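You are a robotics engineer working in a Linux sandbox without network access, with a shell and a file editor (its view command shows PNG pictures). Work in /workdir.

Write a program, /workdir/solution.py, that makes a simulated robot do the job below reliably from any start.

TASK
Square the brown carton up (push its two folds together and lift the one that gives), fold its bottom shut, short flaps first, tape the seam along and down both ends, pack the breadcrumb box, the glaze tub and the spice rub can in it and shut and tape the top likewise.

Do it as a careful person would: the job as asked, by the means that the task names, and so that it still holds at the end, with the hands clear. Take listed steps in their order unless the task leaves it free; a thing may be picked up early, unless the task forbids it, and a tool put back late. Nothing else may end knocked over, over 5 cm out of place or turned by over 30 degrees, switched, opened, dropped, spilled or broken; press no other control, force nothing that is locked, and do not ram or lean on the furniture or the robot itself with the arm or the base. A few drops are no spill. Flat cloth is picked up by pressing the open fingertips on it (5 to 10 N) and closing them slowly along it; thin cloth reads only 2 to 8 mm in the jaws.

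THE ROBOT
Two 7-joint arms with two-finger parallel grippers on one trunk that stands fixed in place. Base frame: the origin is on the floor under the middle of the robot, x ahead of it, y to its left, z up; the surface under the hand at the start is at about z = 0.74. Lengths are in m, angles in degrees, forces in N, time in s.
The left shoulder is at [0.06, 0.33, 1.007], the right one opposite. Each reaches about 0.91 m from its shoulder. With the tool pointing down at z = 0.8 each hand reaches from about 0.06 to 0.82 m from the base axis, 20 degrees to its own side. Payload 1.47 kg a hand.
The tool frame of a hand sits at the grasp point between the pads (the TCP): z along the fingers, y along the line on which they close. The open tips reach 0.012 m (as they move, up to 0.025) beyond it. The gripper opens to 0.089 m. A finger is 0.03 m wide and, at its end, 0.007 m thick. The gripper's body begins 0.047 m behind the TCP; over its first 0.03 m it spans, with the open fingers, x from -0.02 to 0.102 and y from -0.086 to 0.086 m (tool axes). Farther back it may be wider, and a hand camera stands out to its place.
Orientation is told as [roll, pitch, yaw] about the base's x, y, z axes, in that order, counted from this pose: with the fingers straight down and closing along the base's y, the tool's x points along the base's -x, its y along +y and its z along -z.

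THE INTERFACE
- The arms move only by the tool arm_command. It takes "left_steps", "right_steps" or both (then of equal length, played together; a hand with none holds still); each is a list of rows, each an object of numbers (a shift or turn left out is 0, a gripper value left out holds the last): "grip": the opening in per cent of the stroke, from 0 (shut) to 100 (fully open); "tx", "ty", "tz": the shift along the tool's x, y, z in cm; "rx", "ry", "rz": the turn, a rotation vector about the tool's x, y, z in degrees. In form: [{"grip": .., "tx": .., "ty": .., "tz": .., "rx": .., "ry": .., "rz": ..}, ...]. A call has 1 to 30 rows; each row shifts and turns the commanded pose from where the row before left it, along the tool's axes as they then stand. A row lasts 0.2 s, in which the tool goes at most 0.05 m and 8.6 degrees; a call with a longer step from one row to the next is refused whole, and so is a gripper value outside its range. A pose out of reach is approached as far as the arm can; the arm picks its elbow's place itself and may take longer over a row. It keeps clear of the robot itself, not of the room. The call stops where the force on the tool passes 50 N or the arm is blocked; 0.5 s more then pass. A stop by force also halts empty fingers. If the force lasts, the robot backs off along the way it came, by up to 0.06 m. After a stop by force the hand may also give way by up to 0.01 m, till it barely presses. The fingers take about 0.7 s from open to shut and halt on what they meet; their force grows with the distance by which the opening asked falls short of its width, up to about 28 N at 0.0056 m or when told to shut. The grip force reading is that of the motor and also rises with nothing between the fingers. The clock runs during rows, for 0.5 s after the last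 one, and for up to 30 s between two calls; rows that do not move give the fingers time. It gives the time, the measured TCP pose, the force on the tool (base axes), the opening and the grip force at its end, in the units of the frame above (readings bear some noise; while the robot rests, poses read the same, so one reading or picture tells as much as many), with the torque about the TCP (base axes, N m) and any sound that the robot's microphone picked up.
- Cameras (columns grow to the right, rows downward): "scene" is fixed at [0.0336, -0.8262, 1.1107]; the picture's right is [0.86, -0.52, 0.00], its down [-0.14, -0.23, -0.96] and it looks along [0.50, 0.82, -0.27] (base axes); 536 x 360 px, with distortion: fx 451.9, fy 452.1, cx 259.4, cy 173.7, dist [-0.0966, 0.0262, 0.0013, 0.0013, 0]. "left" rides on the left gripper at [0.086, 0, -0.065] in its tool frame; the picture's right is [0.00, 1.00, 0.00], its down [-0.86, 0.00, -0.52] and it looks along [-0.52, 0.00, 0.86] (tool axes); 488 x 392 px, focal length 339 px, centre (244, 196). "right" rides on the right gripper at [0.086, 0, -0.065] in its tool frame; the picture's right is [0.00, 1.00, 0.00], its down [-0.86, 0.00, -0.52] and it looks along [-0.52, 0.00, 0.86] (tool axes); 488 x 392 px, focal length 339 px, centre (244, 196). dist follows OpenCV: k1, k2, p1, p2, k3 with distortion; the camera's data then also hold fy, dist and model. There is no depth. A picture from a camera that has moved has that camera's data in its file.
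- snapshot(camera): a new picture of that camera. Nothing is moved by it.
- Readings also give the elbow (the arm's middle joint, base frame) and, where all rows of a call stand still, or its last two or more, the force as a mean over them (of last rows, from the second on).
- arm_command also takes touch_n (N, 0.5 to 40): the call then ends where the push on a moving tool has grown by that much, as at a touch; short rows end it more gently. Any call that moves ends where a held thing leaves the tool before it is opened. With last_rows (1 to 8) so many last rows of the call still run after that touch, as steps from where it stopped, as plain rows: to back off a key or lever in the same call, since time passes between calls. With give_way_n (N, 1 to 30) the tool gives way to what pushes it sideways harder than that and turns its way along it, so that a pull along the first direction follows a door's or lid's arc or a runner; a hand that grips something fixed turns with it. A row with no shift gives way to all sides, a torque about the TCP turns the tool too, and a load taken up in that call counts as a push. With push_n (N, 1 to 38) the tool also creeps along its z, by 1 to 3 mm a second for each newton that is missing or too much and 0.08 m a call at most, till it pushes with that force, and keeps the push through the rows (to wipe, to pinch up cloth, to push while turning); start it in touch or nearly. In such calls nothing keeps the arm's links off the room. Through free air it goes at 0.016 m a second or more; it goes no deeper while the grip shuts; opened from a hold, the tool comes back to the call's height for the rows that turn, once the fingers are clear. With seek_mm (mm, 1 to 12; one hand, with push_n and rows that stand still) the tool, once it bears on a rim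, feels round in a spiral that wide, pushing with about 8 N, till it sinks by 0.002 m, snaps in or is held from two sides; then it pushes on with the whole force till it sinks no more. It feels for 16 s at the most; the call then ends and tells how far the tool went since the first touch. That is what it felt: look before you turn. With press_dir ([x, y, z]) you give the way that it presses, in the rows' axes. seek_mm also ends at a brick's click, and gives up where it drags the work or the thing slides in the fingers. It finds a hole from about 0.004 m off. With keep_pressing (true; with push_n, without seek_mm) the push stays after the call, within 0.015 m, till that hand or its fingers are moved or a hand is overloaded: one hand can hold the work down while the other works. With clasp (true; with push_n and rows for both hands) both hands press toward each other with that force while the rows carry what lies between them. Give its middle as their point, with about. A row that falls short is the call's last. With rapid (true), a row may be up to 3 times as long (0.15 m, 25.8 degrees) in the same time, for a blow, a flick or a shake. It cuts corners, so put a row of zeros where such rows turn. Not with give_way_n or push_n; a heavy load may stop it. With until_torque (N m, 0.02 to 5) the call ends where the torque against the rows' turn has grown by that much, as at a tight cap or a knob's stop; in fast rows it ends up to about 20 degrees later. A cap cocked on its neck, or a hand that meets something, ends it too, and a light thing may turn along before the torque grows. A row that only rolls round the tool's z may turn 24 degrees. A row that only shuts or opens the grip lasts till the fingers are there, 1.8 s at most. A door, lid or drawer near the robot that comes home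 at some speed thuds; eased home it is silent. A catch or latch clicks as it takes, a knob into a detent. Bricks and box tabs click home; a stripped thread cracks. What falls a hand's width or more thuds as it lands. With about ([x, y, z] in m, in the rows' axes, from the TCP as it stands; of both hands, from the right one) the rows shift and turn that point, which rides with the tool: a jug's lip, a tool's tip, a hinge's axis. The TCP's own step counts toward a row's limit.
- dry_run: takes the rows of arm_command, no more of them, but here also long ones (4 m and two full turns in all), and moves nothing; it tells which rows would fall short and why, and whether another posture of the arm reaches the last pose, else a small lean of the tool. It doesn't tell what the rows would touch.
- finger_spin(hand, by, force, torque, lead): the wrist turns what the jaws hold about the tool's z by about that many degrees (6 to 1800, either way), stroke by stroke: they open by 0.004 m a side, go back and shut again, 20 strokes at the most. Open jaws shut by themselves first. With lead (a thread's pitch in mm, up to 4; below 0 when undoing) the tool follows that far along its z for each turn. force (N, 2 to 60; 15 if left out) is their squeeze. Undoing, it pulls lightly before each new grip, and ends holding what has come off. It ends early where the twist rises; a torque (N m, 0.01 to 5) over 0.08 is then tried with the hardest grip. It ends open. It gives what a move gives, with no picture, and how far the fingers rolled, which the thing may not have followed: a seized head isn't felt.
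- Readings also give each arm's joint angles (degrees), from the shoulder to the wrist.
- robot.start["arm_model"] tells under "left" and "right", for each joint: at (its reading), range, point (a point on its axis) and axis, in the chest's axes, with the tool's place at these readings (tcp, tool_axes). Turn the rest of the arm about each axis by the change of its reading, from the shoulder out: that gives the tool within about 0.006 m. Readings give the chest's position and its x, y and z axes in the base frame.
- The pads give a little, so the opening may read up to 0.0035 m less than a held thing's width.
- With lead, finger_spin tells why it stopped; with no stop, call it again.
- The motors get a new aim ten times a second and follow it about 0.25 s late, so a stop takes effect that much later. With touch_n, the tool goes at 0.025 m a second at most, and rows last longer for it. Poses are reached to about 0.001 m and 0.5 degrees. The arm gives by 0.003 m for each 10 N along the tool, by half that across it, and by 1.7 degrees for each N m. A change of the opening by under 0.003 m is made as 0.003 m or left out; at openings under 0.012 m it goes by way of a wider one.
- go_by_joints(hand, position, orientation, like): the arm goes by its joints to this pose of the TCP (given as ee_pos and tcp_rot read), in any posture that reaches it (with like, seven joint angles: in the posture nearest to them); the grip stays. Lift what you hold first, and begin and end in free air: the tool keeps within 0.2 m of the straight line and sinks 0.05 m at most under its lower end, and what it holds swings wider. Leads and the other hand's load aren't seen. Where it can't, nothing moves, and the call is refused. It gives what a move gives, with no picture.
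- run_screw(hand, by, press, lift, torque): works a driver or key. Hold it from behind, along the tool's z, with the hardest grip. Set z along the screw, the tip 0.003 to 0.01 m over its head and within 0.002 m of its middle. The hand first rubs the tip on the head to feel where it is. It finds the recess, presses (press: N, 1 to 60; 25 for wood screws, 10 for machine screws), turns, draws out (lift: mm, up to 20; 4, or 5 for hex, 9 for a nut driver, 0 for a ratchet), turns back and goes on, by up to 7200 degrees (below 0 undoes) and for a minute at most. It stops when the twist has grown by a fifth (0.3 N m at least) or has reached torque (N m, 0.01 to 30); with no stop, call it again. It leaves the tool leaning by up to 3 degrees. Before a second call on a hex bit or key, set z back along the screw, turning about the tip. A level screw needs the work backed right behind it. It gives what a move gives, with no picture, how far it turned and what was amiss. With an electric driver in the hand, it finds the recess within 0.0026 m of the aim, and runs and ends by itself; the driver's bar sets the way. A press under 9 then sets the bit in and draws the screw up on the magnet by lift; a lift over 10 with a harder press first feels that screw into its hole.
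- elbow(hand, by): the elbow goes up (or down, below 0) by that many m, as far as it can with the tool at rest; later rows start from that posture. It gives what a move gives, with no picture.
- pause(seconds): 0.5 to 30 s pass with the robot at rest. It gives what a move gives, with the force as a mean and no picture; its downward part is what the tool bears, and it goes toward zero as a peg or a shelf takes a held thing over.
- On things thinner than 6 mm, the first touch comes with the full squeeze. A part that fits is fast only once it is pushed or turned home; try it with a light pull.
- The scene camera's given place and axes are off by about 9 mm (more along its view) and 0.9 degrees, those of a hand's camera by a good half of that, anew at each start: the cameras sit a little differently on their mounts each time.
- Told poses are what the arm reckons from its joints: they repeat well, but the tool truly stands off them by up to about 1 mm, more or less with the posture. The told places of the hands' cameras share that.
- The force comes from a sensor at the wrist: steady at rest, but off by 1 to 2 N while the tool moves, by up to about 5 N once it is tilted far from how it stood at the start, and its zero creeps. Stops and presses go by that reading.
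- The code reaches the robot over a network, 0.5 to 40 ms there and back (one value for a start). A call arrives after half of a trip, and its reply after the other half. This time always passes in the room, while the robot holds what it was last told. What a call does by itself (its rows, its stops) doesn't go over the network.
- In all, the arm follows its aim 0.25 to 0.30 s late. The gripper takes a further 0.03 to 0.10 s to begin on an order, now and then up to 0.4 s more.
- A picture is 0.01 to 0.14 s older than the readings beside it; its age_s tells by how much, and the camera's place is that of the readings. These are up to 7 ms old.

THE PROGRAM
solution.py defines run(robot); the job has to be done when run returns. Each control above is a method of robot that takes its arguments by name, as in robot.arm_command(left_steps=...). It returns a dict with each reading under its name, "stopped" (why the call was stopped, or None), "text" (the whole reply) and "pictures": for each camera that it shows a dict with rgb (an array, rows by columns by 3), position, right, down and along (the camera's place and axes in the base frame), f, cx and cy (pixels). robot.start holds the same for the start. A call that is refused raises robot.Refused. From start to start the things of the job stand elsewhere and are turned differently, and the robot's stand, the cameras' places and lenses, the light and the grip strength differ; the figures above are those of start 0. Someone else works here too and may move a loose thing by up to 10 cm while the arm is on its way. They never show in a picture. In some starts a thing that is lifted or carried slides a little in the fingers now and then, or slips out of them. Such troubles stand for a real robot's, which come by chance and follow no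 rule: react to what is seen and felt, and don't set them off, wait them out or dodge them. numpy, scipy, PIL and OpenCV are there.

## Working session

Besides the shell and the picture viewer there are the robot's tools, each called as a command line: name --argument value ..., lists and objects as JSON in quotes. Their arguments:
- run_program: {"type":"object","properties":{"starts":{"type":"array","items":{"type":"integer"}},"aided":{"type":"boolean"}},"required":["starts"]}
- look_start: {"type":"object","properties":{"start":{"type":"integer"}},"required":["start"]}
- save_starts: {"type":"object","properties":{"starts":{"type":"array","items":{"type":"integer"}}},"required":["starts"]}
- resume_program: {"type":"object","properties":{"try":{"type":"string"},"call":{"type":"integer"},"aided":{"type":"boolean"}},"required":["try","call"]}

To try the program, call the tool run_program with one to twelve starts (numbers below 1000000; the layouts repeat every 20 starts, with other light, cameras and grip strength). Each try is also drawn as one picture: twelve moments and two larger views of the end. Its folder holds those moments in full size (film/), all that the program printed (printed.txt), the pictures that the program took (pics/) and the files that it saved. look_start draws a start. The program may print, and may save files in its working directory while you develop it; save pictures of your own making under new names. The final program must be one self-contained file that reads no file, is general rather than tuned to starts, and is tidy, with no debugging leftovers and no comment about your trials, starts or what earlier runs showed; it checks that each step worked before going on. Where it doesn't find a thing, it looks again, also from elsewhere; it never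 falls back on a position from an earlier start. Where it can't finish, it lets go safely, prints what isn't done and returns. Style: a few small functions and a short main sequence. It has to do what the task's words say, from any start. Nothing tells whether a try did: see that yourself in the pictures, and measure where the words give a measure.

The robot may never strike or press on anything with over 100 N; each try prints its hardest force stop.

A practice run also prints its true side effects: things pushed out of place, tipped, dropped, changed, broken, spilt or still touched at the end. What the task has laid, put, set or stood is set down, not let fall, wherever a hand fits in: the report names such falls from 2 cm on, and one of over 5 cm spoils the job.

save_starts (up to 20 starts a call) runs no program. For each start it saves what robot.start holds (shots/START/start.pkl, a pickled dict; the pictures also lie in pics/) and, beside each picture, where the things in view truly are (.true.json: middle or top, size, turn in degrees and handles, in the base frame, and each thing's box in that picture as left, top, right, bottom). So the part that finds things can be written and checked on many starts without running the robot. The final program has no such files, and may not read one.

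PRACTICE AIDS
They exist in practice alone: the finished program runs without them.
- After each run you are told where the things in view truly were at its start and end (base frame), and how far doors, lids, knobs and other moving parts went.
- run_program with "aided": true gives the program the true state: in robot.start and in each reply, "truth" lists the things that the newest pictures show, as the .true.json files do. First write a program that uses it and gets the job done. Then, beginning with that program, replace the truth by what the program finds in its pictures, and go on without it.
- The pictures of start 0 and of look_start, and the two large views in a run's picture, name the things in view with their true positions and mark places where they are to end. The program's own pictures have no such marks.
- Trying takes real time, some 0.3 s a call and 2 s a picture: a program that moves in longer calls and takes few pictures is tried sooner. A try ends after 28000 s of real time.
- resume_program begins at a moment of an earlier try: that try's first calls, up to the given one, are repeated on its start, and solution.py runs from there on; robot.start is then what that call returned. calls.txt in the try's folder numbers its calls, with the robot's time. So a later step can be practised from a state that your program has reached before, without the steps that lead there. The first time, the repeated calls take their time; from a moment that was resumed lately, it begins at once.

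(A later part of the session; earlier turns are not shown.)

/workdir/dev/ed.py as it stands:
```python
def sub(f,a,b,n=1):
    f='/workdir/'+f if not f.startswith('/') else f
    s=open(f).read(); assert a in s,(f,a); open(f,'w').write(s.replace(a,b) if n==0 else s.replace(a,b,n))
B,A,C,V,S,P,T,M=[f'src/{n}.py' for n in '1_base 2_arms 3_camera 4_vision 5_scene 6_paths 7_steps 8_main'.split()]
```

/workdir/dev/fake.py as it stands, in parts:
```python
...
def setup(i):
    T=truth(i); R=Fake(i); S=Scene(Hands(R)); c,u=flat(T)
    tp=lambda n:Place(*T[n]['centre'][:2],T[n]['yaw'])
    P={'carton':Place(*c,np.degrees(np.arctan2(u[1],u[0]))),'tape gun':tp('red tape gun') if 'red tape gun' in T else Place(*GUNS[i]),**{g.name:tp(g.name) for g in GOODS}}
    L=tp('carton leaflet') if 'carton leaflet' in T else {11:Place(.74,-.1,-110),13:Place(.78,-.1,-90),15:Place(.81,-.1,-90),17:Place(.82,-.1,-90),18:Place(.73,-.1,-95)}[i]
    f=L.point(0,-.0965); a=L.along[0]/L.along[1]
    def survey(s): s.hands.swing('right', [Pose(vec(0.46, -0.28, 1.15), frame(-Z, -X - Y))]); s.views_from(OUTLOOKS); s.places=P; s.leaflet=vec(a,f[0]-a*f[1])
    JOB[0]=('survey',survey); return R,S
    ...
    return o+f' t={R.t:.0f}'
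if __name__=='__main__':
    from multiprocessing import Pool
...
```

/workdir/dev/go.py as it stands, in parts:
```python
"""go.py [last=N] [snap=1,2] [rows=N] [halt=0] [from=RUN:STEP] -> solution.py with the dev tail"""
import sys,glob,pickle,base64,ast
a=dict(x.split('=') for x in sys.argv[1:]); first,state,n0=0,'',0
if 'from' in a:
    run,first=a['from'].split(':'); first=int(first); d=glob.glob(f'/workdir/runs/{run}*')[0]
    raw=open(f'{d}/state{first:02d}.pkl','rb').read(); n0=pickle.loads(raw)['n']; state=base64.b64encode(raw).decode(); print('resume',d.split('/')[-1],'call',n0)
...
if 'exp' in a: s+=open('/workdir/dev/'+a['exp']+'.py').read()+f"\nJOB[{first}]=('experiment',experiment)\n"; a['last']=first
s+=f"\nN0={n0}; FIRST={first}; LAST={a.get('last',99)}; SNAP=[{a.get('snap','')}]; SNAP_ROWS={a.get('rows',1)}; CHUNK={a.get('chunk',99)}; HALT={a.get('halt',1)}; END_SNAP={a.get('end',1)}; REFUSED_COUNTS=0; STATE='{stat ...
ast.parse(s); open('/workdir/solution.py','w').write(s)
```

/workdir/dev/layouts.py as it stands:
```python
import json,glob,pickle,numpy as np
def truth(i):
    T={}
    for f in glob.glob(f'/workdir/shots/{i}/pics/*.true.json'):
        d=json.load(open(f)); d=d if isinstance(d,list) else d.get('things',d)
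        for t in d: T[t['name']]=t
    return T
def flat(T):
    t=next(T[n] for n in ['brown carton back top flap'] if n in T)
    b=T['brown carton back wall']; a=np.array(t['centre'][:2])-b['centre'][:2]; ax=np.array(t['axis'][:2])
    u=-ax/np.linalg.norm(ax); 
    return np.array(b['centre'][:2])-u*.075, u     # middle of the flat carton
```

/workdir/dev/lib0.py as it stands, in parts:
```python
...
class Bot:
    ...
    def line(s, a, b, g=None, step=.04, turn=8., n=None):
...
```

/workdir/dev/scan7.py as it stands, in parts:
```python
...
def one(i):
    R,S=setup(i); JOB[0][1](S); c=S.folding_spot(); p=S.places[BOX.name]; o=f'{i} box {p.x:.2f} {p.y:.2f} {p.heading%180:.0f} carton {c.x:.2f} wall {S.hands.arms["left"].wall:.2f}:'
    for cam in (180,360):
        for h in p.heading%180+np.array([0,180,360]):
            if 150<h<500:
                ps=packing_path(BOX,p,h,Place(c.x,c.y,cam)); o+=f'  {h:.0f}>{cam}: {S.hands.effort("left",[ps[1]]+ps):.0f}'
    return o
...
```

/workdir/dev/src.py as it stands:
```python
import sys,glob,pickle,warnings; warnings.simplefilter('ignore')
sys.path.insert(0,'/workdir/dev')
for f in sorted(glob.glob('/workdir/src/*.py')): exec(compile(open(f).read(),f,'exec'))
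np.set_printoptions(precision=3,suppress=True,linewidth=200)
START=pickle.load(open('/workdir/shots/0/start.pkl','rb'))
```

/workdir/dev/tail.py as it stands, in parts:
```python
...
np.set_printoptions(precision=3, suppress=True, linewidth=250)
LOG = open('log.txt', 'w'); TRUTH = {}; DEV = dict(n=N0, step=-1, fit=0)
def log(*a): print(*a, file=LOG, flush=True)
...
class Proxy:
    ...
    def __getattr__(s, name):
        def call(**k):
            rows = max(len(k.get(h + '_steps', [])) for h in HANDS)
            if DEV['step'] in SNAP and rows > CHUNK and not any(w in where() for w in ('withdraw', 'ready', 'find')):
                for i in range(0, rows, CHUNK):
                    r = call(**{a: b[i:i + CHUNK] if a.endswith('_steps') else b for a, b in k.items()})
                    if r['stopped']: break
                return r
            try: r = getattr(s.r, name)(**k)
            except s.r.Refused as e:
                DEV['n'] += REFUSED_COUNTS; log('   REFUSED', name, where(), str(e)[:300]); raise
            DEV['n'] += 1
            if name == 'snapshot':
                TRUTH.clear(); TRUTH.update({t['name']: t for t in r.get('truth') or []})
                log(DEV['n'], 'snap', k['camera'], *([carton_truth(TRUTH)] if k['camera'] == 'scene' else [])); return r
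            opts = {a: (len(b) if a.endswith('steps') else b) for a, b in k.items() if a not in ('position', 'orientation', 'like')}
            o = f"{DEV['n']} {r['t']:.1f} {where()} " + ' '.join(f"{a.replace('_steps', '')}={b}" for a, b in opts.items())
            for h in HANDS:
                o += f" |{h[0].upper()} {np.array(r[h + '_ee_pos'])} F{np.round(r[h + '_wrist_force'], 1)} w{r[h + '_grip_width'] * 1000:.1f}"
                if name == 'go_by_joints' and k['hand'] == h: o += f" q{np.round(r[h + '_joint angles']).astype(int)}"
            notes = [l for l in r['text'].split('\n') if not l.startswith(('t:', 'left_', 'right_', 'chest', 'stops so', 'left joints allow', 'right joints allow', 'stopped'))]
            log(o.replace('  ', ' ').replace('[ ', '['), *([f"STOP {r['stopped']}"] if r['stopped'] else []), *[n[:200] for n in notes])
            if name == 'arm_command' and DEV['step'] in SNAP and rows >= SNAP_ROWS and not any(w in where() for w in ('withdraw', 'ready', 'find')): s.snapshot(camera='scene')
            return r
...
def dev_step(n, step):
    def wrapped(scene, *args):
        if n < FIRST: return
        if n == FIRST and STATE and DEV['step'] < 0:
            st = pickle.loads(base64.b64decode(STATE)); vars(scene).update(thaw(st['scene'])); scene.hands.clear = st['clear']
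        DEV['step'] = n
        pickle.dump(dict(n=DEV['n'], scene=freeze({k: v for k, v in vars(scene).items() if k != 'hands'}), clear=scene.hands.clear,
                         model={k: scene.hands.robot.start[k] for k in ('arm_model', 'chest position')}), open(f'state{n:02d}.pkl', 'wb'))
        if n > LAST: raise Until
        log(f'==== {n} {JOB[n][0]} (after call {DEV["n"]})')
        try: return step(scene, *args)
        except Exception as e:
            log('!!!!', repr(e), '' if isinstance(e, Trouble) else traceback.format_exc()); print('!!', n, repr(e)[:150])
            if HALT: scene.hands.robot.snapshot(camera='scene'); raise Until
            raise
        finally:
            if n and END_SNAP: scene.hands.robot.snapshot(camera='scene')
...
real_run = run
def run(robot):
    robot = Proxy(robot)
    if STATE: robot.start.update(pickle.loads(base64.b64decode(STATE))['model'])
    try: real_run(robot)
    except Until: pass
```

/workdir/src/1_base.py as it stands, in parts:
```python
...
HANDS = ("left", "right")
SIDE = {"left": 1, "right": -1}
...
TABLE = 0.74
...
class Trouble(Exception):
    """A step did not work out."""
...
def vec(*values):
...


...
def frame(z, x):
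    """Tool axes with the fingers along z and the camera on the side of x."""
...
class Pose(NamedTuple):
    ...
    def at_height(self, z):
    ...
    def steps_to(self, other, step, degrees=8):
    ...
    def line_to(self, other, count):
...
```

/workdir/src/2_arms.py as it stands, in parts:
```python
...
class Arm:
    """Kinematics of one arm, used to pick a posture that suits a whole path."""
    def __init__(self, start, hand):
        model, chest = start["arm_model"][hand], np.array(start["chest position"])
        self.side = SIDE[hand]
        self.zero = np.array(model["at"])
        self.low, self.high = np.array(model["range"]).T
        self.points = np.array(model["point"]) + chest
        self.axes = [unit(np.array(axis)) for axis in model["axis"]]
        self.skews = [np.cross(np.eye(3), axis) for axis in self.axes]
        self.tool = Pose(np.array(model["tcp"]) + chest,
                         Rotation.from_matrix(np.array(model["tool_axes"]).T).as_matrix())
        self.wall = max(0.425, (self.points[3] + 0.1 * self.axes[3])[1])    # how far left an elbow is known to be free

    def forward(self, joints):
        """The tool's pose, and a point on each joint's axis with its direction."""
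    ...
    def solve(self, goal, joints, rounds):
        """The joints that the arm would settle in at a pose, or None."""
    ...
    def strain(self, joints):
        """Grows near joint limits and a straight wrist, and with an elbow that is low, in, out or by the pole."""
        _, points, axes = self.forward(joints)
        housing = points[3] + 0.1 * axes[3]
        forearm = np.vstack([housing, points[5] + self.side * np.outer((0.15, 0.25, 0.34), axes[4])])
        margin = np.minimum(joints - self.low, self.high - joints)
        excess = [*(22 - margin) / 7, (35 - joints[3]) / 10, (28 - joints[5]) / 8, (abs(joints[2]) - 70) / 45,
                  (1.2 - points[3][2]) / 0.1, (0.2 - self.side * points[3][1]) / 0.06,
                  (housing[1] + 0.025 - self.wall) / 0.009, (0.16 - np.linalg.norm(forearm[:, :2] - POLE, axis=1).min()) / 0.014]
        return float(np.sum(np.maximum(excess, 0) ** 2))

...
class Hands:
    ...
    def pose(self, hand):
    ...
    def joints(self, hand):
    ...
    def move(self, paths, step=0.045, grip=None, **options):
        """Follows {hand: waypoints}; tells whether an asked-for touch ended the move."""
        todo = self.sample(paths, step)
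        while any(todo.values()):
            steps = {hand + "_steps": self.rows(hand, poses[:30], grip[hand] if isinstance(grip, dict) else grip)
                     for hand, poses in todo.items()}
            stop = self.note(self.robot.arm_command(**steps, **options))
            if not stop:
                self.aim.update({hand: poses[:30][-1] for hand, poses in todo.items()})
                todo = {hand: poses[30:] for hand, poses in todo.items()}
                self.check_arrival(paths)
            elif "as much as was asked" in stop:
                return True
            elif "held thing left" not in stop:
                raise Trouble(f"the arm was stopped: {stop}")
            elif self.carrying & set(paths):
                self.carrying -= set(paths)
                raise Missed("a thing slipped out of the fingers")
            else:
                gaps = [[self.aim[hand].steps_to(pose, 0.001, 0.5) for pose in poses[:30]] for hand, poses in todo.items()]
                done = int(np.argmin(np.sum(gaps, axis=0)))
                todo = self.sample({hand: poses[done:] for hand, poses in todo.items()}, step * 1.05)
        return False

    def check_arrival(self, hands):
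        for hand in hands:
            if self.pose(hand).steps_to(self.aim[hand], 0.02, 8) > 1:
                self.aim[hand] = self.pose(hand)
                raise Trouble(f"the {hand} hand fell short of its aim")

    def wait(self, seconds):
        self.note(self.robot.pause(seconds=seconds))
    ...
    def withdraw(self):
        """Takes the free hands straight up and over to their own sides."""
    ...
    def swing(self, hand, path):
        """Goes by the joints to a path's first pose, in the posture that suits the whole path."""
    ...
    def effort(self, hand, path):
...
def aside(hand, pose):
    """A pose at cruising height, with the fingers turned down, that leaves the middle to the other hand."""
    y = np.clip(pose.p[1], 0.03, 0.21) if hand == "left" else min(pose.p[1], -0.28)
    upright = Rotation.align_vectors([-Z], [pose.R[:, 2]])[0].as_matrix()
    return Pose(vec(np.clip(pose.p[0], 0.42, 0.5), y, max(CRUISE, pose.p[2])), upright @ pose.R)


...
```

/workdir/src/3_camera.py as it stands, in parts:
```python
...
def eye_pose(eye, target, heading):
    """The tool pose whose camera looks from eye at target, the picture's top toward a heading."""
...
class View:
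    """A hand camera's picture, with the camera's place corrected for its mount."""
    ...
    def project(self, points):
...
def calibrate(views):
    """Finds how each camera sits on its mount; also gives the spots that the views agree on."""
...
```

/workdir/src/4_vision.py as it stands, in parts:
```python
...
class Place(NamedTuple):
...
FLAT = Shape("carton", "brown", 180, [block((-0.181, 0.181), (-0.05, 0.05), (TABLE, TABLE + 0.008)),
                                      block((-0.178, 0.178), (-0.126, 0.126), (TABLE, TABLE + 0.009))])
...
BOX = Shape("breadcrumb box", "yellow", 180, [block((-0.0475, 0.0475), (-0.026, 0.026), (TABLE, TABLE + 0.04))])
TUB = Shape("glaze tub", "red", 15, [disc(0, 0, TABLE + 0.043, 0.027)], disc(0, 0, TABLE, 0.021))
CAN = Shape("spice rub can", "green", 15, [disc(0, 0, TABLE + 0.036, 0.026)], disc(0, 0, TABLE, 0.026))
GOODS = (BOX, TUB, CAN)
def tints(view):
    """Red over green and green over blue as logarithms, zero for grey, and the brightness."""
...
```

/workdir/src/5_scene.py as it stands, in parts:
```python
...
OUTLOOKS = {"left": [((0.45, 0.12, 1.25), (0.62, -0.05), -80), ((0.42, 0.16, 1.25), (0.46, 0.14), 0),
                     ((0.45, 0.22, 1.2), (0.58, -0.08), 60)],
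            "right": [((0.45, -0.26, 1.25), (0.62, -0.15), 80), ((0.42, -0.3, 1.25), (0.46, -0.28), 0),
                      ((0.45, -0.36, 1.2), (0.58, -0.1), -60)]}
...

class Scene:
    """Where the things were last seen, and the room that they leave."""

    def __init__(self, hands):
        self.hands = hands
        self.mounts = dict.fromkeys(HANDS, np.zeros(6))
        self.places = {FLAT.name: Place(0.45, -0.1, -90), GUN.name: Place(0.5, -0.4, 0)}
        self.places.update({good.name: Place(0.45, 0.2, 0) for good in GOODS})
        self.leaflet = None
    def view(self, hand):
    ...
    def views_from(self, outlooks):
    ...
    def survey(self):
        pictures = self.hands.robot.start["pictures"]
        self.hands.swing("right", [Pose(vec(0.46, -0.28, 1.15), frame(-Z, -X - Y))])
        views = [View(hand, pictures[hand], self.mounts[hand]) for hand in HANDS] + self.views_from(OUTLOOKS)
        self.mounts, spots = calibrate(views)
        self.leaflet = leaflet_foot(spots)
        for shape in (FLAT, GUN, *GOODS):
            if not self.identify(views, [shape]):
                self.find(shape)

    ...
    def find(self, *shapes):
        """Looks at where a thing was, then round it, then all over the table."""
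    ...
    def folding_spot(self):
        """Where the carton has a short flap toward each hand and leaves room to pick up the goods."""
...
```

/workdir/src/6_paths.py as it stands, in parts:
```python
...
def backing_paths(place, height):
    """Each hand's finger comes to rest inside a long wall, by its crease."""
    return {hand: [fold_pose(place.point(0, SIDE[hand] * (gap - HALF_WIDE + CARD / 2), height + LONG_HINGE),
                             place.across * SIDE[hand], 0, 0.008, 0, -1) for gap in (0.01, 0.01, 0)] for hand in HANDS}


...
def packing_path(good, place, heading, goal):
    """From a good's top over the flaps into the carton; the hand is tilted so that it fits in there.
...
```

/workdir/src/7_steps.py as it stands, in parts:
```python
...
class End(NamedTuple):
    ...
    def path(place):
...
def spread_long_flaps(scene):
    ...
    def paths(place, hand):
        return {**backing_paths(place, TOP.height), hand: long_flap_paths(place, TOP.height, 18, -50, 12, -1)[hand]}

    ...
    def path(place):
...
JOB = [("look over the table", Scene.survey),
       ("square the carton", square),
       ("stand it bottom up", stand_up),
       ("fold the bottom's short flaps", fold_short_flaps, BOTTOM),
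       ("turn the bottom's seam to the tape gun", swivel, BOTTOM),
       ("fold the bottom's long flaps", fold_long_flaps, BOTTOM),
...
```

View /workdir/tmp/a.png

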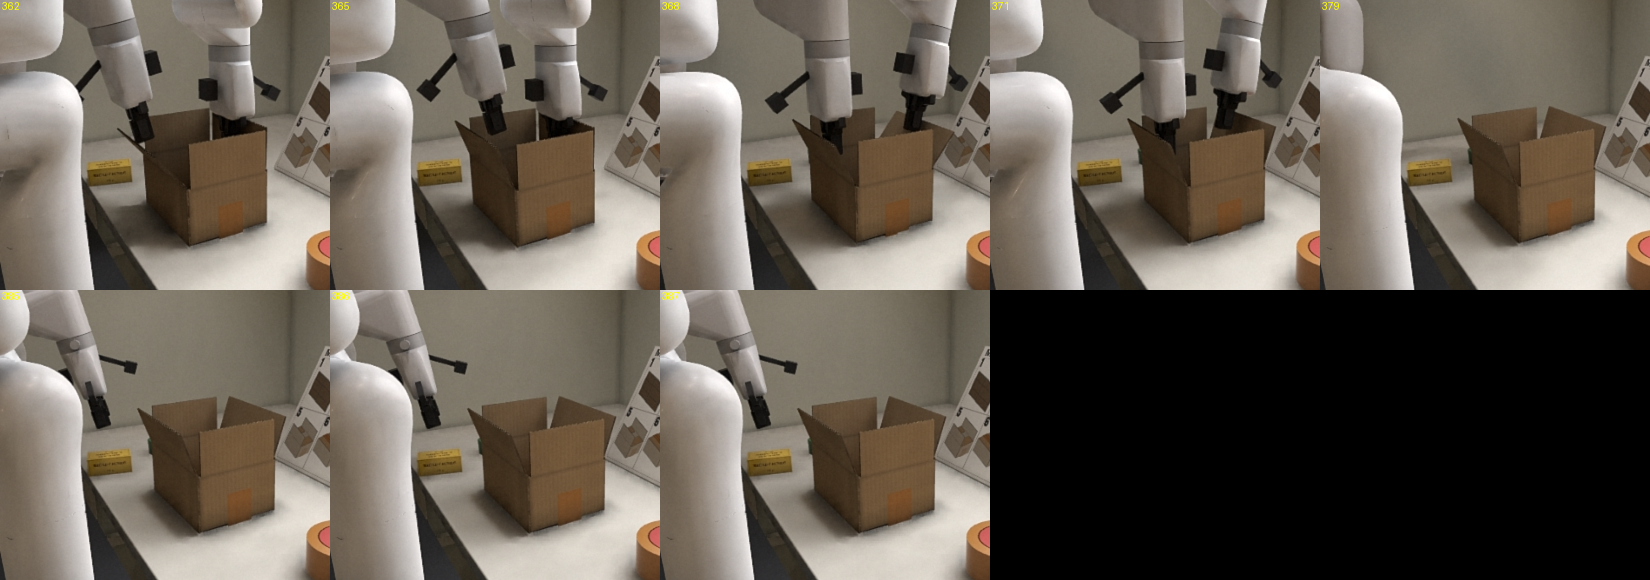

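```bash
cd /workdir; python3 - <<'E'
exec(open('/workdir/dev/src.py').read())
A=Arm(START,'left')
q=vec(-41,-29,53,113,23,86,-6)
ps=packing_path(BOX,Place(.245,.148,347),347,Place(.376,-.11,180))
P0=A.forward(q)[0]
for P in P0.line_to(ps[0].at_height(.87),7)+ps[0].at_height(.87).line_to(ps[0],2):
    q=A.solve(P,q,20); _,pts,ax=A.forward(q)
    fa=pts[5]+np.outer((.15,.25,.34),ax[4])
    print(P.p,q.round(),'elbow',pts[3],'ax',ax[3],'out',(pts[3]+.1*ax[3])[1].round(3),'corner',fa[2],round(A.strain(q),1))
E
grep -h "" runs/042_start0/calls.txt | tail -8 | cut -c1-200
```

```text
[0.392 0.146 1.048] [-36. -37.  49. 123.  28.  82.  -9.] elbow [-0.037  0.212  1.262] ax [0.111 0.885 0.452] out 0.3 corner [-0.029  0.176  1.331] 0.0
[0.366 0.146 1.018] [-31. -44.  47. 133.  32.  78. -10.] elbow [-0.072  0.207  1.244] ax [0.11  0.856 0.505] out 0.293 corner [-0.062  0.167  1.309] 0.0
[0.341 0.147 0.989] [-25. -50.  46. 142.  36.  74. -11.] elbow [-0.106  0.209  1.223] ax [0.123 0.823 0.555] out 0.292 corner [-0.094  0.165  1.285] 0.0
[0.316 0.147 0.959] [-20. -56.  47. 150.  40.  71. -11.] elbow [-0.138  0.218  1.199] ax [0.147 0.781 0.607] out 0.296 corner [-0.126  0.17   1.258] 0.0
[0.291 0.148 0.929] [-13. -63.  48. 158.  44.  69. -10.] elbow [-0.169  0.235  1.172] ax [0.181 0.725 0.664] out 0.308 corner [-0.158  0.182  1.228] 0.1
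[0.266 0.148 0.9  ] [ -6. -69.  52. 165.  50.  67.  -7.] elbow [-0.196  0.263  1.143] ax [0.222 0.645 0.731] out 0.328 corner [-0.19   0.204  1.194] 1.0
[0.24  0.149 0.87 ] [  4. -74.  57. 172.  56.  65.  -2.] elbow [-0.217  0.304  1.113] ax [0.262 0.527 0.808] out 0.357 corner [-0.218  0.239  1.156] 4.0
[0.24  0.149 0.829] [  4. -68.  68. 174.  67.  56.  -4.] elbow [-0.207  0.301  1.135] ax [0.371 0.355 0.858] out 0.336 corner [-0.206  0.229  1.164] 5.2
[0.24  0.149 0.787] [ -0. -59.  81. 174.  80.  46.  -8.] elbow [-0.187  0.277  1.165] ax [0.507 0.162 0.846] out 0.293 corner [-0.184  0.2    1.178] 4.9
335 430.2 s arm_command
336 434.1 s go_by_joints
337 436.8 s arm_command
338 436.8 s snapshot
339 437.8 s arm_command
340 437.8 s snapshot
341 437.8 s snapshot
342 437.8 s snapshot
```

```bash
cd /workdir; python3 - <<'E'
exec(open('/workdir/dev/ed.py').read())
sub('dev/tail.py',"""                if name == 'go_by_joints' and k['hand'] == h: o +=""","""                q = np.array(r[h + '_joint angles']); st = ARMS[h].strain(q)
                if st > 6 and DEV['step']: o += f' STRAIN{st:.0f}'
                if name == 'go_by_joints' and k['hand'] == h or st > 6 and DEV['step'] or r['stopped'] and 'block' in r['stopped']: o +=""")
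sub('dev/tail.py',"    try: real_run(robot)","    ARMS.update({h: Arm(robot.start, h) for h in HANDS})\n    try: real_run(robot)")
sub('dev/tail.py',"TRUTH = {};","TRUTH = {}; ARMS = {};")
E
cat > dev/x1.py <<'E'

def experiment(scene):
    hands = scene.hands
    A=hands.arms['left']; q=hands.joints('left'); _,pts,ax=A.forward(q); log(q,pts,ax, hands.reading['left_elbow'])
    hands.swing('right',[eye_pose(vec(.3,-.25,1.3),vec(-.1,.2,1.1),0)._replace(R=eye_pose(vec(.3,-.25,1.3),vec(-.1,.2,1.1),135).R)])
    Image.fromarray(scene.view('right').rgb).save('back0.png')
E
python3 dev/go.py from=042_start0:10 exp=x1 end=0
```

```text
resume 042_start0 call 334
```

resume_program --try "042_start0" --call 338

```text
start 0: the program ran to its end; ended at 443 s after 3 calls; force stops 0; side effects: none; picture: runs/043_start0/film.png
truly, at the start (base frame, m): brown carton middle [0.364, -0.026, 0.742], turned -80.0 degrees; breadcrumb box middle [0.248, 0.148, 0.76], turned 167.0 degrees; brown carton inside top [0.32, -0.034, 0.818], turned -80.0 degrees; glaze tub middle [0.482, 0.167, 0.761], turned 135.0 degrees; spice rub can middle [0.387, 0.211, 0.758], turned 71.0 degrees; brown carton back top flap middle [0.477, -0.159, 0.751], turned to 0.0 degrees (shut 90.0, open 0.0); brown carton back wall middle [0.389, -0.174, 0.751], turned to 178.0 degrees (shut 90.0, open 0.0); brown carton right top flap middle [0.478, -0.189, 0.744], turned to -0.0 degrees (shut 90.0, open 0.0); brown carton right wall middle [0.395, -0.204, 0.744], turned to 2.0 degrees (shut 90.0, open 0.0); brown carton left top flap middle [0.443, 0.018, 0.748], turned to 0.0 degrees (shut 90.0, open 0.0); brown carton front top flap middle [0.452, -0.011, 0.742], turned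 to 0.0 degrees (shut 90.0, open 0.0); brown carton back bottom flap middle [0.302, -0.189, 0.751], turned to 0.0 degrees (shut 90.0, open 0.0); brown carton left wall middle [0.359, 0.004, 0.748], turned to 2.0 degrees (shut 90.0, open 0.0); brown carton right bottom flap middle [0.311, -0.218, 0.744], turned to -0.0 degrees (shut 90.0, open 0.0); carton leaflet middle [0.703, -0.194, 0.873], turned -90.0 degrees; brown carton front bottom flap middle [0.277, -0.041, 0.742], turned to 0.0 degrees (shut 90.0, open 0.0)
truly, at the end (base frame, m): breadcrumb box middle [0.248, 0.148, 0.76], turned 167.0 degrees; spice rub can middle [0.387, 0.211, 0.758], turned 71.0 degrees; brown carton left top flap middle [0.375, -0.005, 0.878], turned to 0.5 degrees (shut 90.0, open 0.0); brown carton left wall middle [0.375, -0.005, 0.793], turned to 87.5 degrees (shut 90.0, open 0.0); brown carton back top flap middle [0.287, -0.116, 0.88], turned to -19.2 degrees (shut 90.0, open 0.0); brown carton back wall middle [0.299, -0.116, 0.793], turned to 92.5 degrees (shut 90.0, open 0.0); brown carton back bottom flap middle [0.337, -0.116, 0.742], turned to 89.8 degrees (shut 90.0, open 0.0); brown carton front top flap middle [0.465, -0.108, 0.879], turned to -18.7 degrees (shut 90.0, open 0.0); brown carton right top flap middle [0.377, -0.219, 0.878], turned to -0.0 degrees (shut 90.0, open 0.0); brown carton right wall middle [0.377, -0.219, 0.793], turned to 87.5 degrees (shut 90.0, open 0.0)
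truly, parts that move: brown carton back top flap turns from 90 (shut) to 0 (open) degrees: 0 at the start, -39.4 to 0.8 on the way, -19.2 at the end; brown carton back wall turns from 90 (shut) to 0 (open) degrees: 178 at the start, 92.5 to 178 on the way, 92.5 at the end; brown carton right top flap turns from 90 (shut) to 0 (open) degrees: -0 at the start, -0 to -0 on the way, -0 at the end; brown carton right wall turns from 90 (shut) to 0 (open) degrees: 2 at the start, 2 to 87.5 on the way, 87.5 at the end; brown carton left top flap turns from 90 (shut) to 0 (open) degrees: 0 at the start, 0 to 0.5 on the way, 0.5 at the end; brown carton front top flap turns from 90 (shut) to 0 (open) degrees: 0 at the start, -38.8 to 0 on the way, -18.7 at the end; brown carton back bottom flap turns from 90 (shut) to 0 (open) degrees: 0 at the start, 0 to 89.9 on the way, 89.8 at the end; brown carton left wall turns from 90 (shut) to 0 (open) degrees: 2 at the start, 2 to 87.5 on the way, 87.5 at the end
```

```bash
cd /workdir; cat runs/043_start0/log.txt | cut -c1-200
```

```text
==== 10 experiment (after call 334)
[ 20.8 -59.5  40.9 174.6  35.2  49.8  13.8] [[ 0.06   0.33   1.007]
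 [ 0.06   0.33   1.007]
 [-0.176  0.42   1.156]
 [-0.17   0.38   1.19 ]
 [ 0.113  0.196  1.092]
 [ 0.113  0.196  1.092]
 [ 0.202  0.157  1.016]] [[ 0.     0.    -1.   ]
 [ 0.355  0.935  0.   ]
 [ 0.805 -0.306 -0.508]
 [ 0.579  0.589  0.564]
 [-0.814  0.375  0.444]
 [ 0.444  0.894  0.06 ]
 [-0.239  0.054  0.969]] [-0.1688, 0.381, 1.1899]
335 440.2 experiment>swing>go_by_joints hand=right |L [0.237 0.149 0.871] F[0. 0.3 0.5] w75.2 STRAIN9 q[21 -59 41 174 35 50 14] |R [0.312 -0.241 1.228] F[0.3 0.2 0.3] w0.0 q[38 -39 -34 114 28 102 -15]
336 443.0 experiment>swing>go_by_joints hand=right |L [0.237 0.149 0.871] F[-0.1 0.2 0.4] w75.2 STRAIN9 q[21 -59 41 174 35 50 14] |R [0.206 -0.202 1.279] F[0.4 0.2 0.2] w0.0 q[ 5 -22 -18 132  73 148 -
337 snap right
```

View /workdir/runs/043_start0/back0.png

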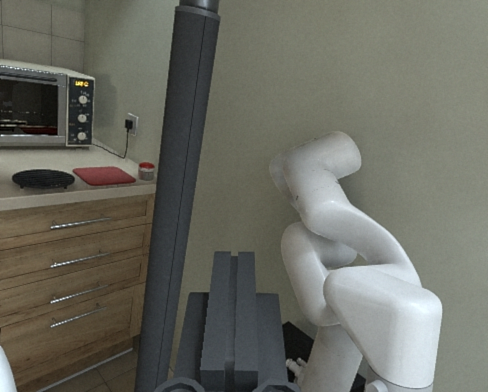

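```bash
cd /workdir
python3 - <<'E'
exec(open('/workdir/dev/ed.py').read())
sub(A,"(35 - joints[3]) / 10,","(35 - joints[3]) / 10, (joints[3] - 155) / 4,")
sub(A,'''                self.check_arrival(paths)
''','''                self.check_arrival(paths)
''')
sub(A,'''        for hand in hands:
            if self.pose(hand).steps_to(self.aim[hand], 0.02, 8) > 1:
                self.aim[hand] = self.pose(hand)
                raise Trouble(f"the {hand} hand fell short of its aim")
''','''        for hand in hands:
            if f"{hand} hand out of reach" in self.reading["text"]:
                wanted, self.aim[hand] = self.aim[hand], self.pose(hand)
                if wanted.steps_to(self.aim[hand], 0.015, 5) > 1:
                    raise Trouble(f"the {hand} hand fell short of its aim")
''')
sub(T,"TOP.height, 18, -50, 12, -1)","TOP.height, 20, -50, 25, -1)")
sub(P,"place.across * SIDE[hand], 0, 0.008, 0, -1)","place.across * SIDE[hand], 0, -0.003, 0, -1)")
sub(S,'''        self.hands.swing("right", [Pose(vec(0.46, -0.28, 1.15), frame(-Z, -X - Y))])
''','''        for hand, y in (("right", -0.28), ("left", 0.16)):
            self.hands.swing(hand, [Pose(vec(0.46, y, 1.15), frame(-Z, -X - Y))])
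''')
sub('dev/fake.py',"s.hands.swing('right', [Pose(vec(0.46, -0.28, 1.15), frame(-Z, -X - Y))]);","[s.hands.swing(h, [Pose(vec(0.46, y, 1.15), frame(-Z, -X - Y))]) for h,y in (('right',-.28),('left',.16))];")
sub('dev/tail.py',"""                q = np.array(r[h + '_joint angles']); st = ARMS[h].strain(q)
""","""                q = np.array(r[h + '_joint angles']); st = ARMS[h].strain(q)
                if len(k.get(h + '_steps', [])) > 1 and h in LASTQ and not r['stopped']:
                    e = LASTQ[h]; W = ARMS[h].forward(e)[0]
                    for row in k[h + '_steps']:
                        W = Pose(W.p + W.R @ vec(row['tx'], row['ty'], row['tz']) / 100, W.R @ Rotation.from_rotvec([row['rx'], row['ry'], row['rz']], degrees=True).as_matrix())
                        e = None if e is None else ARMS[h].solve(W, e, 10)
                    if e is None or np.abs(e - q).max() > 7: o += f" DEVIATES from{LASTQ[h].round().astype(int)} emu{None if e is None else e.round().astype(int)} real{q.round().astype(int)}"
                LASTQ[h] = q
""")
sub('dev/tail.py',"ARMS = {};","ARMS = {}; LASTQ = {};")
sub('dev/scan7.py',"for cam in (180,360):","for cam in (180,):")
E
python3 dev/scan7.py
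```

```text
0 box 0.25 0.15 167 carton 0.37 wall 0.45:  167>180: 6  347>180: inf
1 box 0.47 0.09 10 carton 0.41 wall 0.50:  190>180: 1  370>180: 0
2 box 0.27 0.13 66 carton 0.36 wall 0.43:  246>180: 4  426>180: 1
3 box 0.41 0.24 86 carton 0.46 wall 0.46:  266>180: 1  446>180: 0
4 box 0.52 0.40 174 carton 0.46 wall 0.42:  174>180: inf  354>180: inf
5 box 0.39 0.12 56 carton 0.40 wall 0.46:  236>180: 0  416>180: 0
6 box 0.47 0.24 173 carton 0.42 wall 0.43:  173>180: 11  353>180: 2
7 box 0.49 0.18 96 carton 0.35 wall 0.50:  276>180: 0  456>180: 0
8 box 0.50 0.17 166 carton 0.38 wall 0.42:  166>180: 10  346>180: 2
9 box 0.36 0.12 74 carton 0.43 wall 0.43:  254>180: 0  434>180: 0
10 box 0.27 0.25 12 carton 0.35 wall 0.42:  192>180: 14  372>180: inf
11 box 0.32 0.18 2 carton 0.39 wall 0.54:  182>180: 1  362>180: 14
12 box 0.47 0.11 9 carton 0.49 wall 0.45:  189>180: 1  369>180: 1
13 box 0.42 0.08 53 carton 0.44 wall 0.44:  233>180: 1  413>180: 0
14 box 0.60 0.26 62 carton 0.40 wall 0.50:  242>180: 0  422>180: 0
15 box 0.34 0.10 179 carton 0.47 wall 0.50:  179>180: 1  359>180: 2
16 box 0.51 0.21 146 carton 0.39 wall 0.46:  326>180: 3
17 box 0.51 0.35 175 carton 0.48 wall 0.55:  175>180: 10  355>180: 3
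18 box 0.31 0.14 98 carton 0.39 wall 0.45:  278>180: 3  458>180: 0
19 box 0.54 0.36 10 carton 0.46 wall 0.42:  190>180: inf  370>180: inf
```

```bash
cd /workdir; cat > dev/scan7.py <<'E'
import sys; sys.path.insert(0,'/workdir/dev')
import fake
from fake import *
def one(a):
    i,name=a
    R,S=setup(i); JOB[0][1](S); c=S.folding_spot(); S.places['carton']=c; S.find(FLAT); S.hands.withdraw(); good={g.name:g for g in GOODS}[name]; p=S.places[name]; o=f'{i} {name[:5]} {p.x:.2f} {p.y:.2f} {p.heading%180:.0f} q={R.q["left"].round()}'
    old=fake.aside
    for clip in (.21,.28,.34,.5):
        def aside(hand,pose):
            r=old(hand,pose); return Pose(vec(r.p[0],np.clip(pose.p[1],.03,clip),r.p[2]),r.R)
        fake.aside=aside; o+=' |'
        for h in ([h for h in p.heading%180+np.array([0,180,360]) if 150<h<500] if good is BOX else (270,360,430)):
            ps=packing_path(good,p,h,Place(c.x,c.y+{BOX.name:0,TUB.name:-.066,CAN.name:.066}[name],{BOX.name:180,TUB.name:450,CAN.name:270}[name])); o+=f' {S.hands.effort("left",[ps[1]]+ps):.0f}'
    fake.aside=old
    return o
if __name__=='__main__':
    from multiprocessing import Pool
    jobs=[(i,g.name) for i in range(20) for g in GOODS if truth(i)[g.name]['centre'][1]>.24 or truth(i)[g.name]['centre'][0]<.3]
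    for r in Pool(2).imap(one,jobs): print(r,flush=True)
E
python3 dev/scan7.py
```

```text
0 bread 0.25 0.15 167 q=[-11.   4.  53.  79.  -3.  98. 105.] | 6 inf | 6 inf | 6 inf | 6 inf
1 glaze 0.63 0.36 16 q=[ -7.   4.  49.  79.  -3.  98. 104.] | 1 0 0 | 1 0 0 | 1 0 0 | 1 0 0
1 spice 0.36 0.25 9 q=[ -7.   4.  49.  79.  -3.  98. 104.] | 1 0 1 | 1 0 1 | 1 0 1 | 1 0 1
2 bread 0.27 0.13 66 q=[-28.   8.  74.  79.  -7.  99. 108.] | 4 1 | 4 1 | 4 1 | 4 1
2 spice 0.43 0.24 20 q=[-28.   8.  74.  79.  -7.  99. 108.] | 1 2 3 | 1 2 3 | 1 2 3 | 1 2 3
4 bread 0.52 0.40 174 q=[ -9.   4.  51.  79.  -3.  98. 104.] | inf inf | inf inf | inf 15 | inf inf
4 spice 0.38 0.39 138 q=[ -9.   4.  51.  79.  -3.  98. 104.] | 5 5 inf | 4 5 12 | 3 6 4 | 4 5 4
6 spice 0.57 0.25 149 q=[ -9.   4.  51.  79.  -3.  98. 104.] | 1 1 1 | 2 2 4 | 2 2 4 | 2 2 4
7 glaze 0.32 0.25 2 q=[-27.   7.  73.  79.  -7.  99. 107.] | 6 1 8 | 6 1 7 | 6 1 7 | 6 1 7
7 spice 0.44 0.33 100 q=[-27.   7.  73.  79.  -7.  99. 107.] | 0 0 0 | 0 0 0 | 0 0 0 | 0 0 0
8 glaze 0.51 0.29 110 q=[-11.   4.  53.  79.  -3.  98. 105.] | 5 5 12 | 9 4 10 | 10 5 10 | 10 5 10
9 spice 0.34 0.24 16 q=[ -5.   4.  47.  79.  -3.  98. 104.] | 2 0 2 | 2 0 2 | 2 0 2 | 2 0 2
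10 bread 0.27 0.25 12 q=[-27.   7.  73.  79.  -7.  99. 107.] | 15 inf | 15 inf | 15 inf | 15 inf
10 glaze 0.41 0.37 154 q=[-27.   7.  73.  79.  -7.  99. 107.] | 11 inf inf | 11 inf inf | 11 inf inf | 11 inf inf
10 spice 0.55 0.33 140 q=[-27.   7.  73.  79.  -7.  99. 107.] | 7 1 3 | 9 2 3 | 5 3 2 | 5 3 2
11 spice 0.64 0.27 76 q=[-11.   4.  54.  79.  -3.  98. 105.] | 0 0 0 | 0 0 0 | 0 0 0 | 0 0 0
14 bread 0.60 0.26 62 q=[-11.   4.  53.  79.  -3.  98. 105.] | 1 0 | 1 0 | 1 0 | 1 0
14 spice 0.28 0.26 53 q=[-11.   4.  53.  79.  -3.  98. 105.] | 14 4 14 | 13 4 13 | 13 4 13 | 13 4 13
17 bread 0.51 0.35 175 q=[ -7. -10.  50.  95. -12.  80. 106.] | 10 3 | inf 2 | 14 1 | 14 1
18 spice 0.36 0.24 38 q=[ -9.   4.  51.  79.  -3.  98. 104.] | 1 0 1 | 1 0 1 | 1 0 1 | 1 0 1
19 bread 0.54 0.36 10 q=[ -8.   4.  51.  79.  -3.  98. 104.] | inf inf | inf 6 | inf 6 | inf 7
19 glaze 0.37 0.25 39 q=[ -8.   4.  51.  79.  -3.  98. 104.] | 0 4 1 | 1 3 1 | 1 3 1 | 1 3 1
19 spice 0.49 0.27 171 q=[ -8.   4.  51.  79.  -3.  98. 104.] | 5 2 13 | 6 4 13 | 6 4 13 | 6 4 13
```

```bash
cd /workdir; python3 - <<'E'
exec(open('/workdir/dev/src.py').read())
from PIL import Image,ImageDraw
W=Image.new('RGB',(330*5,265*4))
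for i in range(20):
    s=pickle.load(open(f'/workdir/shots/{i}/start.pkl','rb')); v=View('left',s['pictures']['left'],np.zeros(6)); im=v.rgb.copy()
    for y,c in ((.45,(255,0,0)),(.5,(0,255,0)),(.55,(0,0,255)),(.6,(255,255,0))):
        p=v.project(np.array([[x,y,TABLE] for x in (.35,.55)])).astype(int); cv2.line(im,tuple(map(int,p[0])),tuple(map(int,p[1])),c,1)
    im=Image.fromarray(im).resize((330,265)); ImageDraw.Draw(im).text((2,2),str(i),fill=(255,0,0)); W.paste(im,(i%5*330,i//5*265))
W.save('/workdir/tmp/a.png')
E
```

```text
(no output)
```

View /workdir/tmp/a.png

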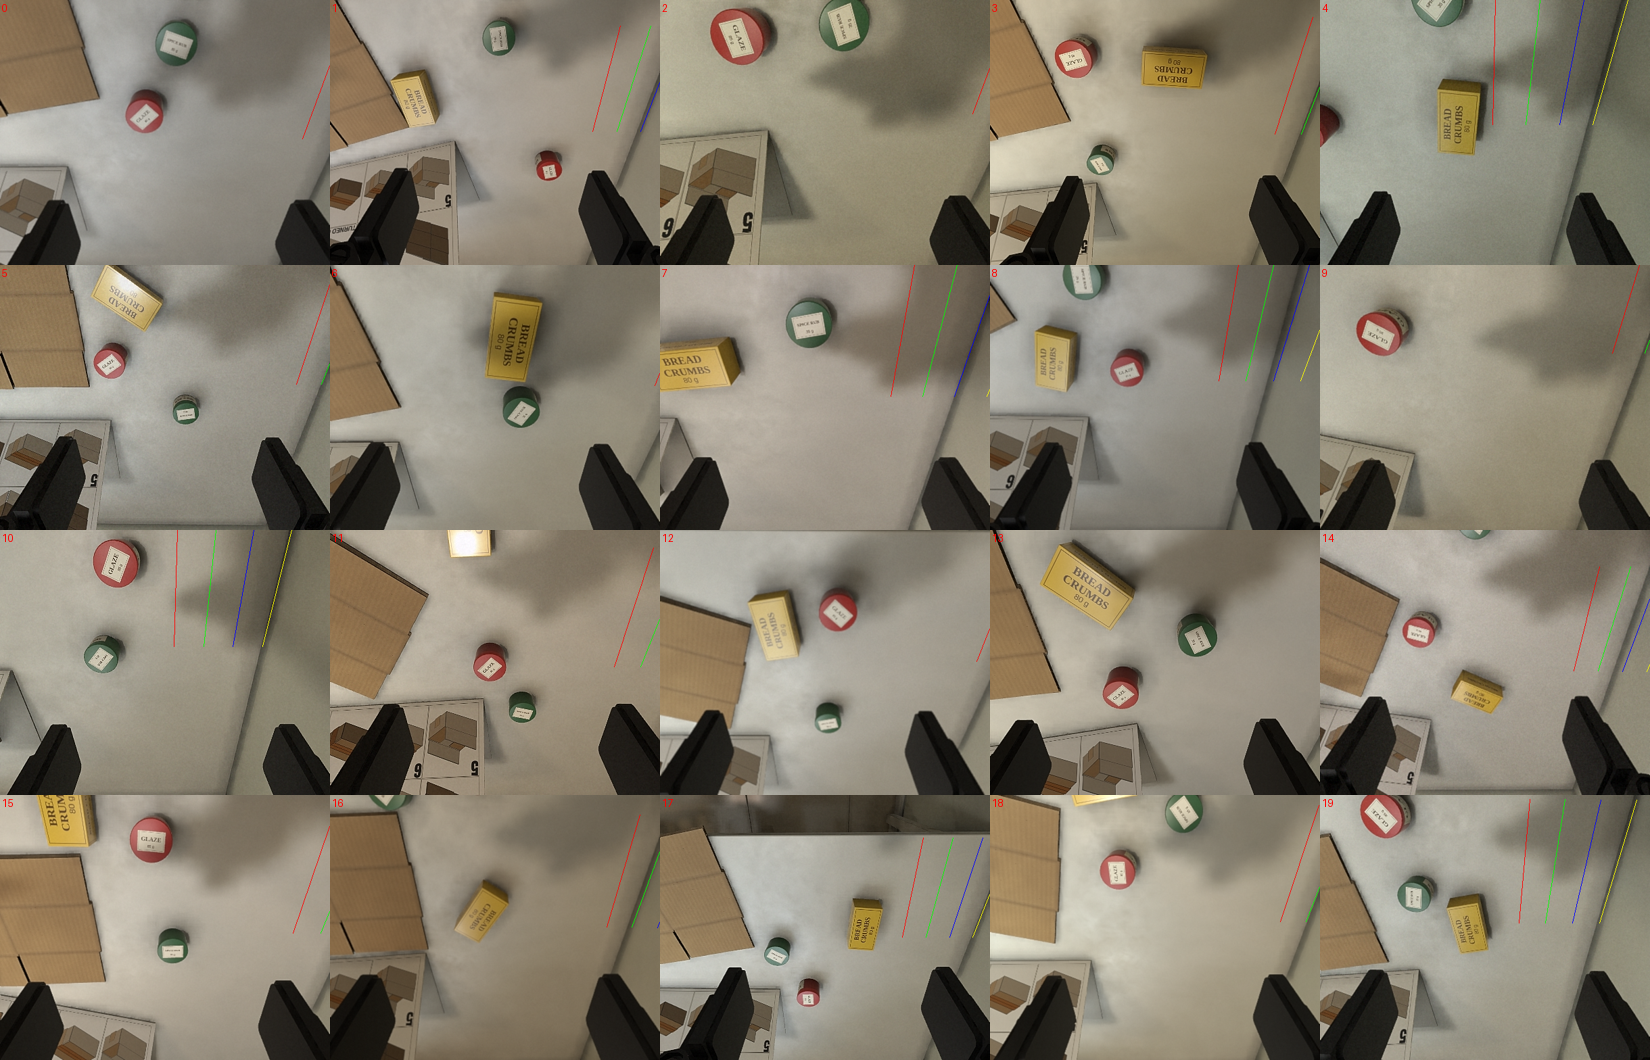

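```bash
cd /workdir; python3 - <<'E'
exec(open('/workdir/dev/ed.py').read())
sub(A,'''        self.wall = max(0.425, (self.points[3] + 0.1 * self.axes[3])[1])    # how far left an elbow is known to be free
''','''        self.wall = max(0.48, (self.points[3] + 0.1 * self.axes[3])[1] + 0.05)     # the wall on the left is no nearer
''')
sub(A,"(housing[1] + 0.025 - self.wall) / 0.009,","(housing[1] + 0.085 - self.wall) / 0.009,")
sub(A,'y = np.clip(pose.p[1], 0.03, 0.21) if hand','y = np.clip(pose.p[1], 0.03, 0.28) if hand')
sub(S,'''class Scene:''','''def table_end(view):
    """The y of the first sharp fall in brightness toward the left, where the table meets the wall."""
    ys = np.arange(0.44, 0.68, 0.002)
    pixels = view.project(np.array([[(x, y, TABLE) for x in np.arange(0.36, 0.6, 0.005)] for y in ys]))
    light = cv2.remap(tints(view)[2], pixels.astype(np.float32), None, cv2.INTER_LINEAR, borderMode=cv2.BORDER_REPLICATE)
    fall = np.median(np.log(light[:-5] / light[5:]), axis=1)
    return ys[np.argmax(fall > 0.6 * max(fall.max(), 0.08)) + 4]


class Scene:''')
sub(S,'''        pictures = self.hands.robot.start["pictures"]
        for hand, y in (("right", -0.28), ("left", 0.16)):
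            self.hands.swing(hand, [Pose(vec(0.46, y, 1.15), frame(-Z, -X - Y))])
        views = [View(hand, pictures[hand], self.mounts[hand]) for hand in HANDS] + self.views_from(OUTLOOKS)
        self.mounts, spots = calibrate(views)
''','''        pictures, left = self.hands.robot.start["pictures"], self.hands.arms["left"]
        for hand, y in (("right", -0.28), ("left", 0.18)):
            self.hands.swing(hand, [Pose(vec(0.47, y, 1.13), frame(-Z, -Y))])
        views = [self.view("left")] + [View(hand, pictures[hand], self.mounts[hand]) for hand in HANDS]
        views += self.views_from(OUTLOOKS)
        self.mounts, spots = calibrate(views)
        left.wall = max(left.wall, table_end(views[0]))
''')
sub('dev/fake.py',"[s.hands.swing(h, [Pose(vec(0.46, y, 1.15), frame(-Z, -X - Y))]) for h,y in (('right',-.28),('left',.16))];","[s.hands.swing(h, [Pose(vec(0.47, y, 1.13), frame(-Z, -Y))]) for h,y in (('right',-.28),('left',.18))]; a_=s.hands.arms['left']; a_.wall=R.A['left'].wall=max(a_.wall,{4:.6,10:.59,19:.6,17:.61,7:.55,8:.55,1:.55}.get(i,0));")
sub('dev/tail.py',"scene.hands.clear = st['clear']","scene.hands.clear = st['clear']; scene.hands.arms['left'].wall = st.get('wall', .5)")
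sub('dev/tail.py',"clear=scene.hands.clear,","clear=scene.hands.clear, wall=scene.hands.arms['left'].wall,")
sub('dev/tail.py',"        DEV['step'] = n\n","        DEV['step'] = n; ARMS['left'].wall = scene.hands.arms['left'].wall\n        if n == 1: log('WALL', ARMS['left'].wall, 'LEAFLET', scene.leaflet)\n")
E
python3 - <<'E'
exec(open('/workdir/dev/src.py').read())
for i in (1,4,7,8,10,14,17,19):
    s=pickle.load(open(f'/workdir/shots/{i}/start.pkl','rb')); v=View('left',s['pictures']['left'],np.zeros(6)); print(i,round(table_end(v),3),round(Arm(s,'left').wall,3))
E
(V=1 LIM=6 python3 dev/fake.py 2>&1 | grep -v "^   0[lr]" | cut -c1-220 > tmp/fake.txt &) ; python3 dev/go.py from=041_start0:9 last=12 snap=9,10,11,12 rows=4 chunk=30
```

```text
1 0.54 0.553
4 0.59 0.48
7 0.548 0.546
8 0.536 0.48
10 0.596 0.48
14 0.528 0.552
17 0.594 0.603
19 0.592 0.48
resume 041_start0 call 308
```

resume_program --try "041_start0" --call 308 --aided true

```text
start 0: the program ran to its end; ended at 427 s after 30 calls; force stops 0; side effects: none; picture: runs/044_start0/film.png
truly, at the start (base frame, m): brown carton middle [0.364, -0.026, 0.742], turned -80.0 degrees; breadcrumb box middle [0.248, 0.148, 0.76], turned 167.0 degrees; brown carton inside top [0.32, -0.034, 0.818], turned -80.0 degrees; glaze tub middle [0.482, 0.167, 0.761], turned 135.0 degrees; spice rub can middle [0.387, 0.211, 0.758], turned 71.0 degrees; brown carton back top flap middle [0.477, -0.159, 0.751], turned to 0.0 degrees (shut 90.0, open 0.0); brown carton back wall middle [0.389, -0.174, 0.751], turned to 178.0 degrees (shut 90.0, open 0.0); brown carton right top flap middle [0.478, -0.189, 0.744], turned to -0.0 degrees (shut 90.0, open 0.0); brown carton right wall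 middle [0.395, -0.204, 0.744], turned to 2.0 degrees (shut 90.0, open 0.0); brown carton left top flap middle [0.443, 0.018, 0.748], turned to 0.0 degrees (shut 90.0, open 0.0); brown carton front top flap middle [0.452, -0.011, 0.742], turned to 0.0 degrees (shut 90.0, open 0.0); brown carton back bottom flap middle [0.302, -0.189, 0.751], turned to 0.0 degrees (shut 90.0, open 0.0); brown carton left wall middle [0.359, 0.004, 0.748], turned to 2.0 degrees (shut 90.0, open 0.0); brown carton right bottom flap middle [0.311, -0.218, 0.744], turned to -0.0 degrees (shut 90.0, open 0.0); carton leaflet middle [0.703, -0.194, 0.873], turned -90.0 degrees; brown carton front bottom flap middle [0.277, -0.041, 0.742], turned to 0.0 degrees (shut 90.0, open 0.0)
truly, at the end (base frame, m): brown carton middle [0.442, -0.112, 0.792], turned -91.0 degrees; breadcrumb box middle [0.248, 0.148, 0.76], turned 167.0 degrees; brown carton inside top [0.365, -0.11, 0.748], turned -91.0 degrees; glaze tub middle [0.482, 0.167, 0.761], turned 135.0 degrees; spice rub can middle [0.387, 0.211, 0.758], turned 71.0 degrees; brown carton left top flap middle [0.368, -0.007, 0.877], turned to 0.5 degrees (shut 90.0, open 0.0); brown carton right top flap middle [0.363, -0.22, 0.877], turned to -0.0 degrees (shut 90.0, open 0.0); brown carton front top flap middle [0.457, -0.112, 0.878], turned to -22.2 degrees (shut 90.0, open 0.0); brown carton back top flap middle [0.274, -0.114, 0.879], turned to -23.1 degrees (shut 90.0, open 0.0); brown carton left wall middle [0.367, -0.006, 0.793], turned to 87.5 degrees (shut 90.0, open 0.0); brown carton right wall middle [0.363, -0.22, 0.793], turned to 87.5 degrees (shut 90.0, open 0.0); brown carton back wall middle [0.288, -0.115, 0.793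], turned to 92.5 degrees (shut 90.0, open 0.0); red tape gun middle [0.406, -0.455, 0.769], turned 36.0 degrees; brown carton left bottom flap middle [0.368, -0.045, 0.746], turned to 89.8 degrees (shut 90.0, open 0.0); brown carton right bottom flap middle [0.362, -0.182, 0.746], turned to 89.8 degrees (shut 90.0, open 0.0)
truly, parts that move: brown carton back top flap turns from 90 (shut) to 0 (open) degrees: 0 at the start, -46.6 to 0.8 on the way, -23.1 at the end; brown carton back wall turns from 90 (shut) to 0 (open) degrees: 178 at the start, 92.5 to 178 on the way, 92.5 at the end; brown carton right top flap turns from 90 (shut) to 0 (open) degrees: -0 at the start, -0 to -0 on the way, -0 at the end; brown carton right wall turns from 90 (shut) to 0 (open) degrees: 2 at the start, 2 to 87.5 on the way, 87.5 at the end; brown carton left top flap turns from 90 (shut) to 0 (open) degrees: 0 at the start, 0 to 0.5 on the way, 0.5 at the end; brown carton front top flap turns from 90 (shut) to 0 (open) degrees: 0 at the start, -44.9 to 0 on the way, -22.2 at the end; brown carton back bottom flap turns from 90 (shut) to 0 (open) degrees: 0 at the start, 0 to 89.9 on the way, 89.9 at the end; brown carton left wall turns from 90 (shut) to 0 (open) degrees: 2 at the start, 2 to 87.5 on the way, 87.5 at the end
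!! 10 Trouble('the left arm has no posture for its next path')
```

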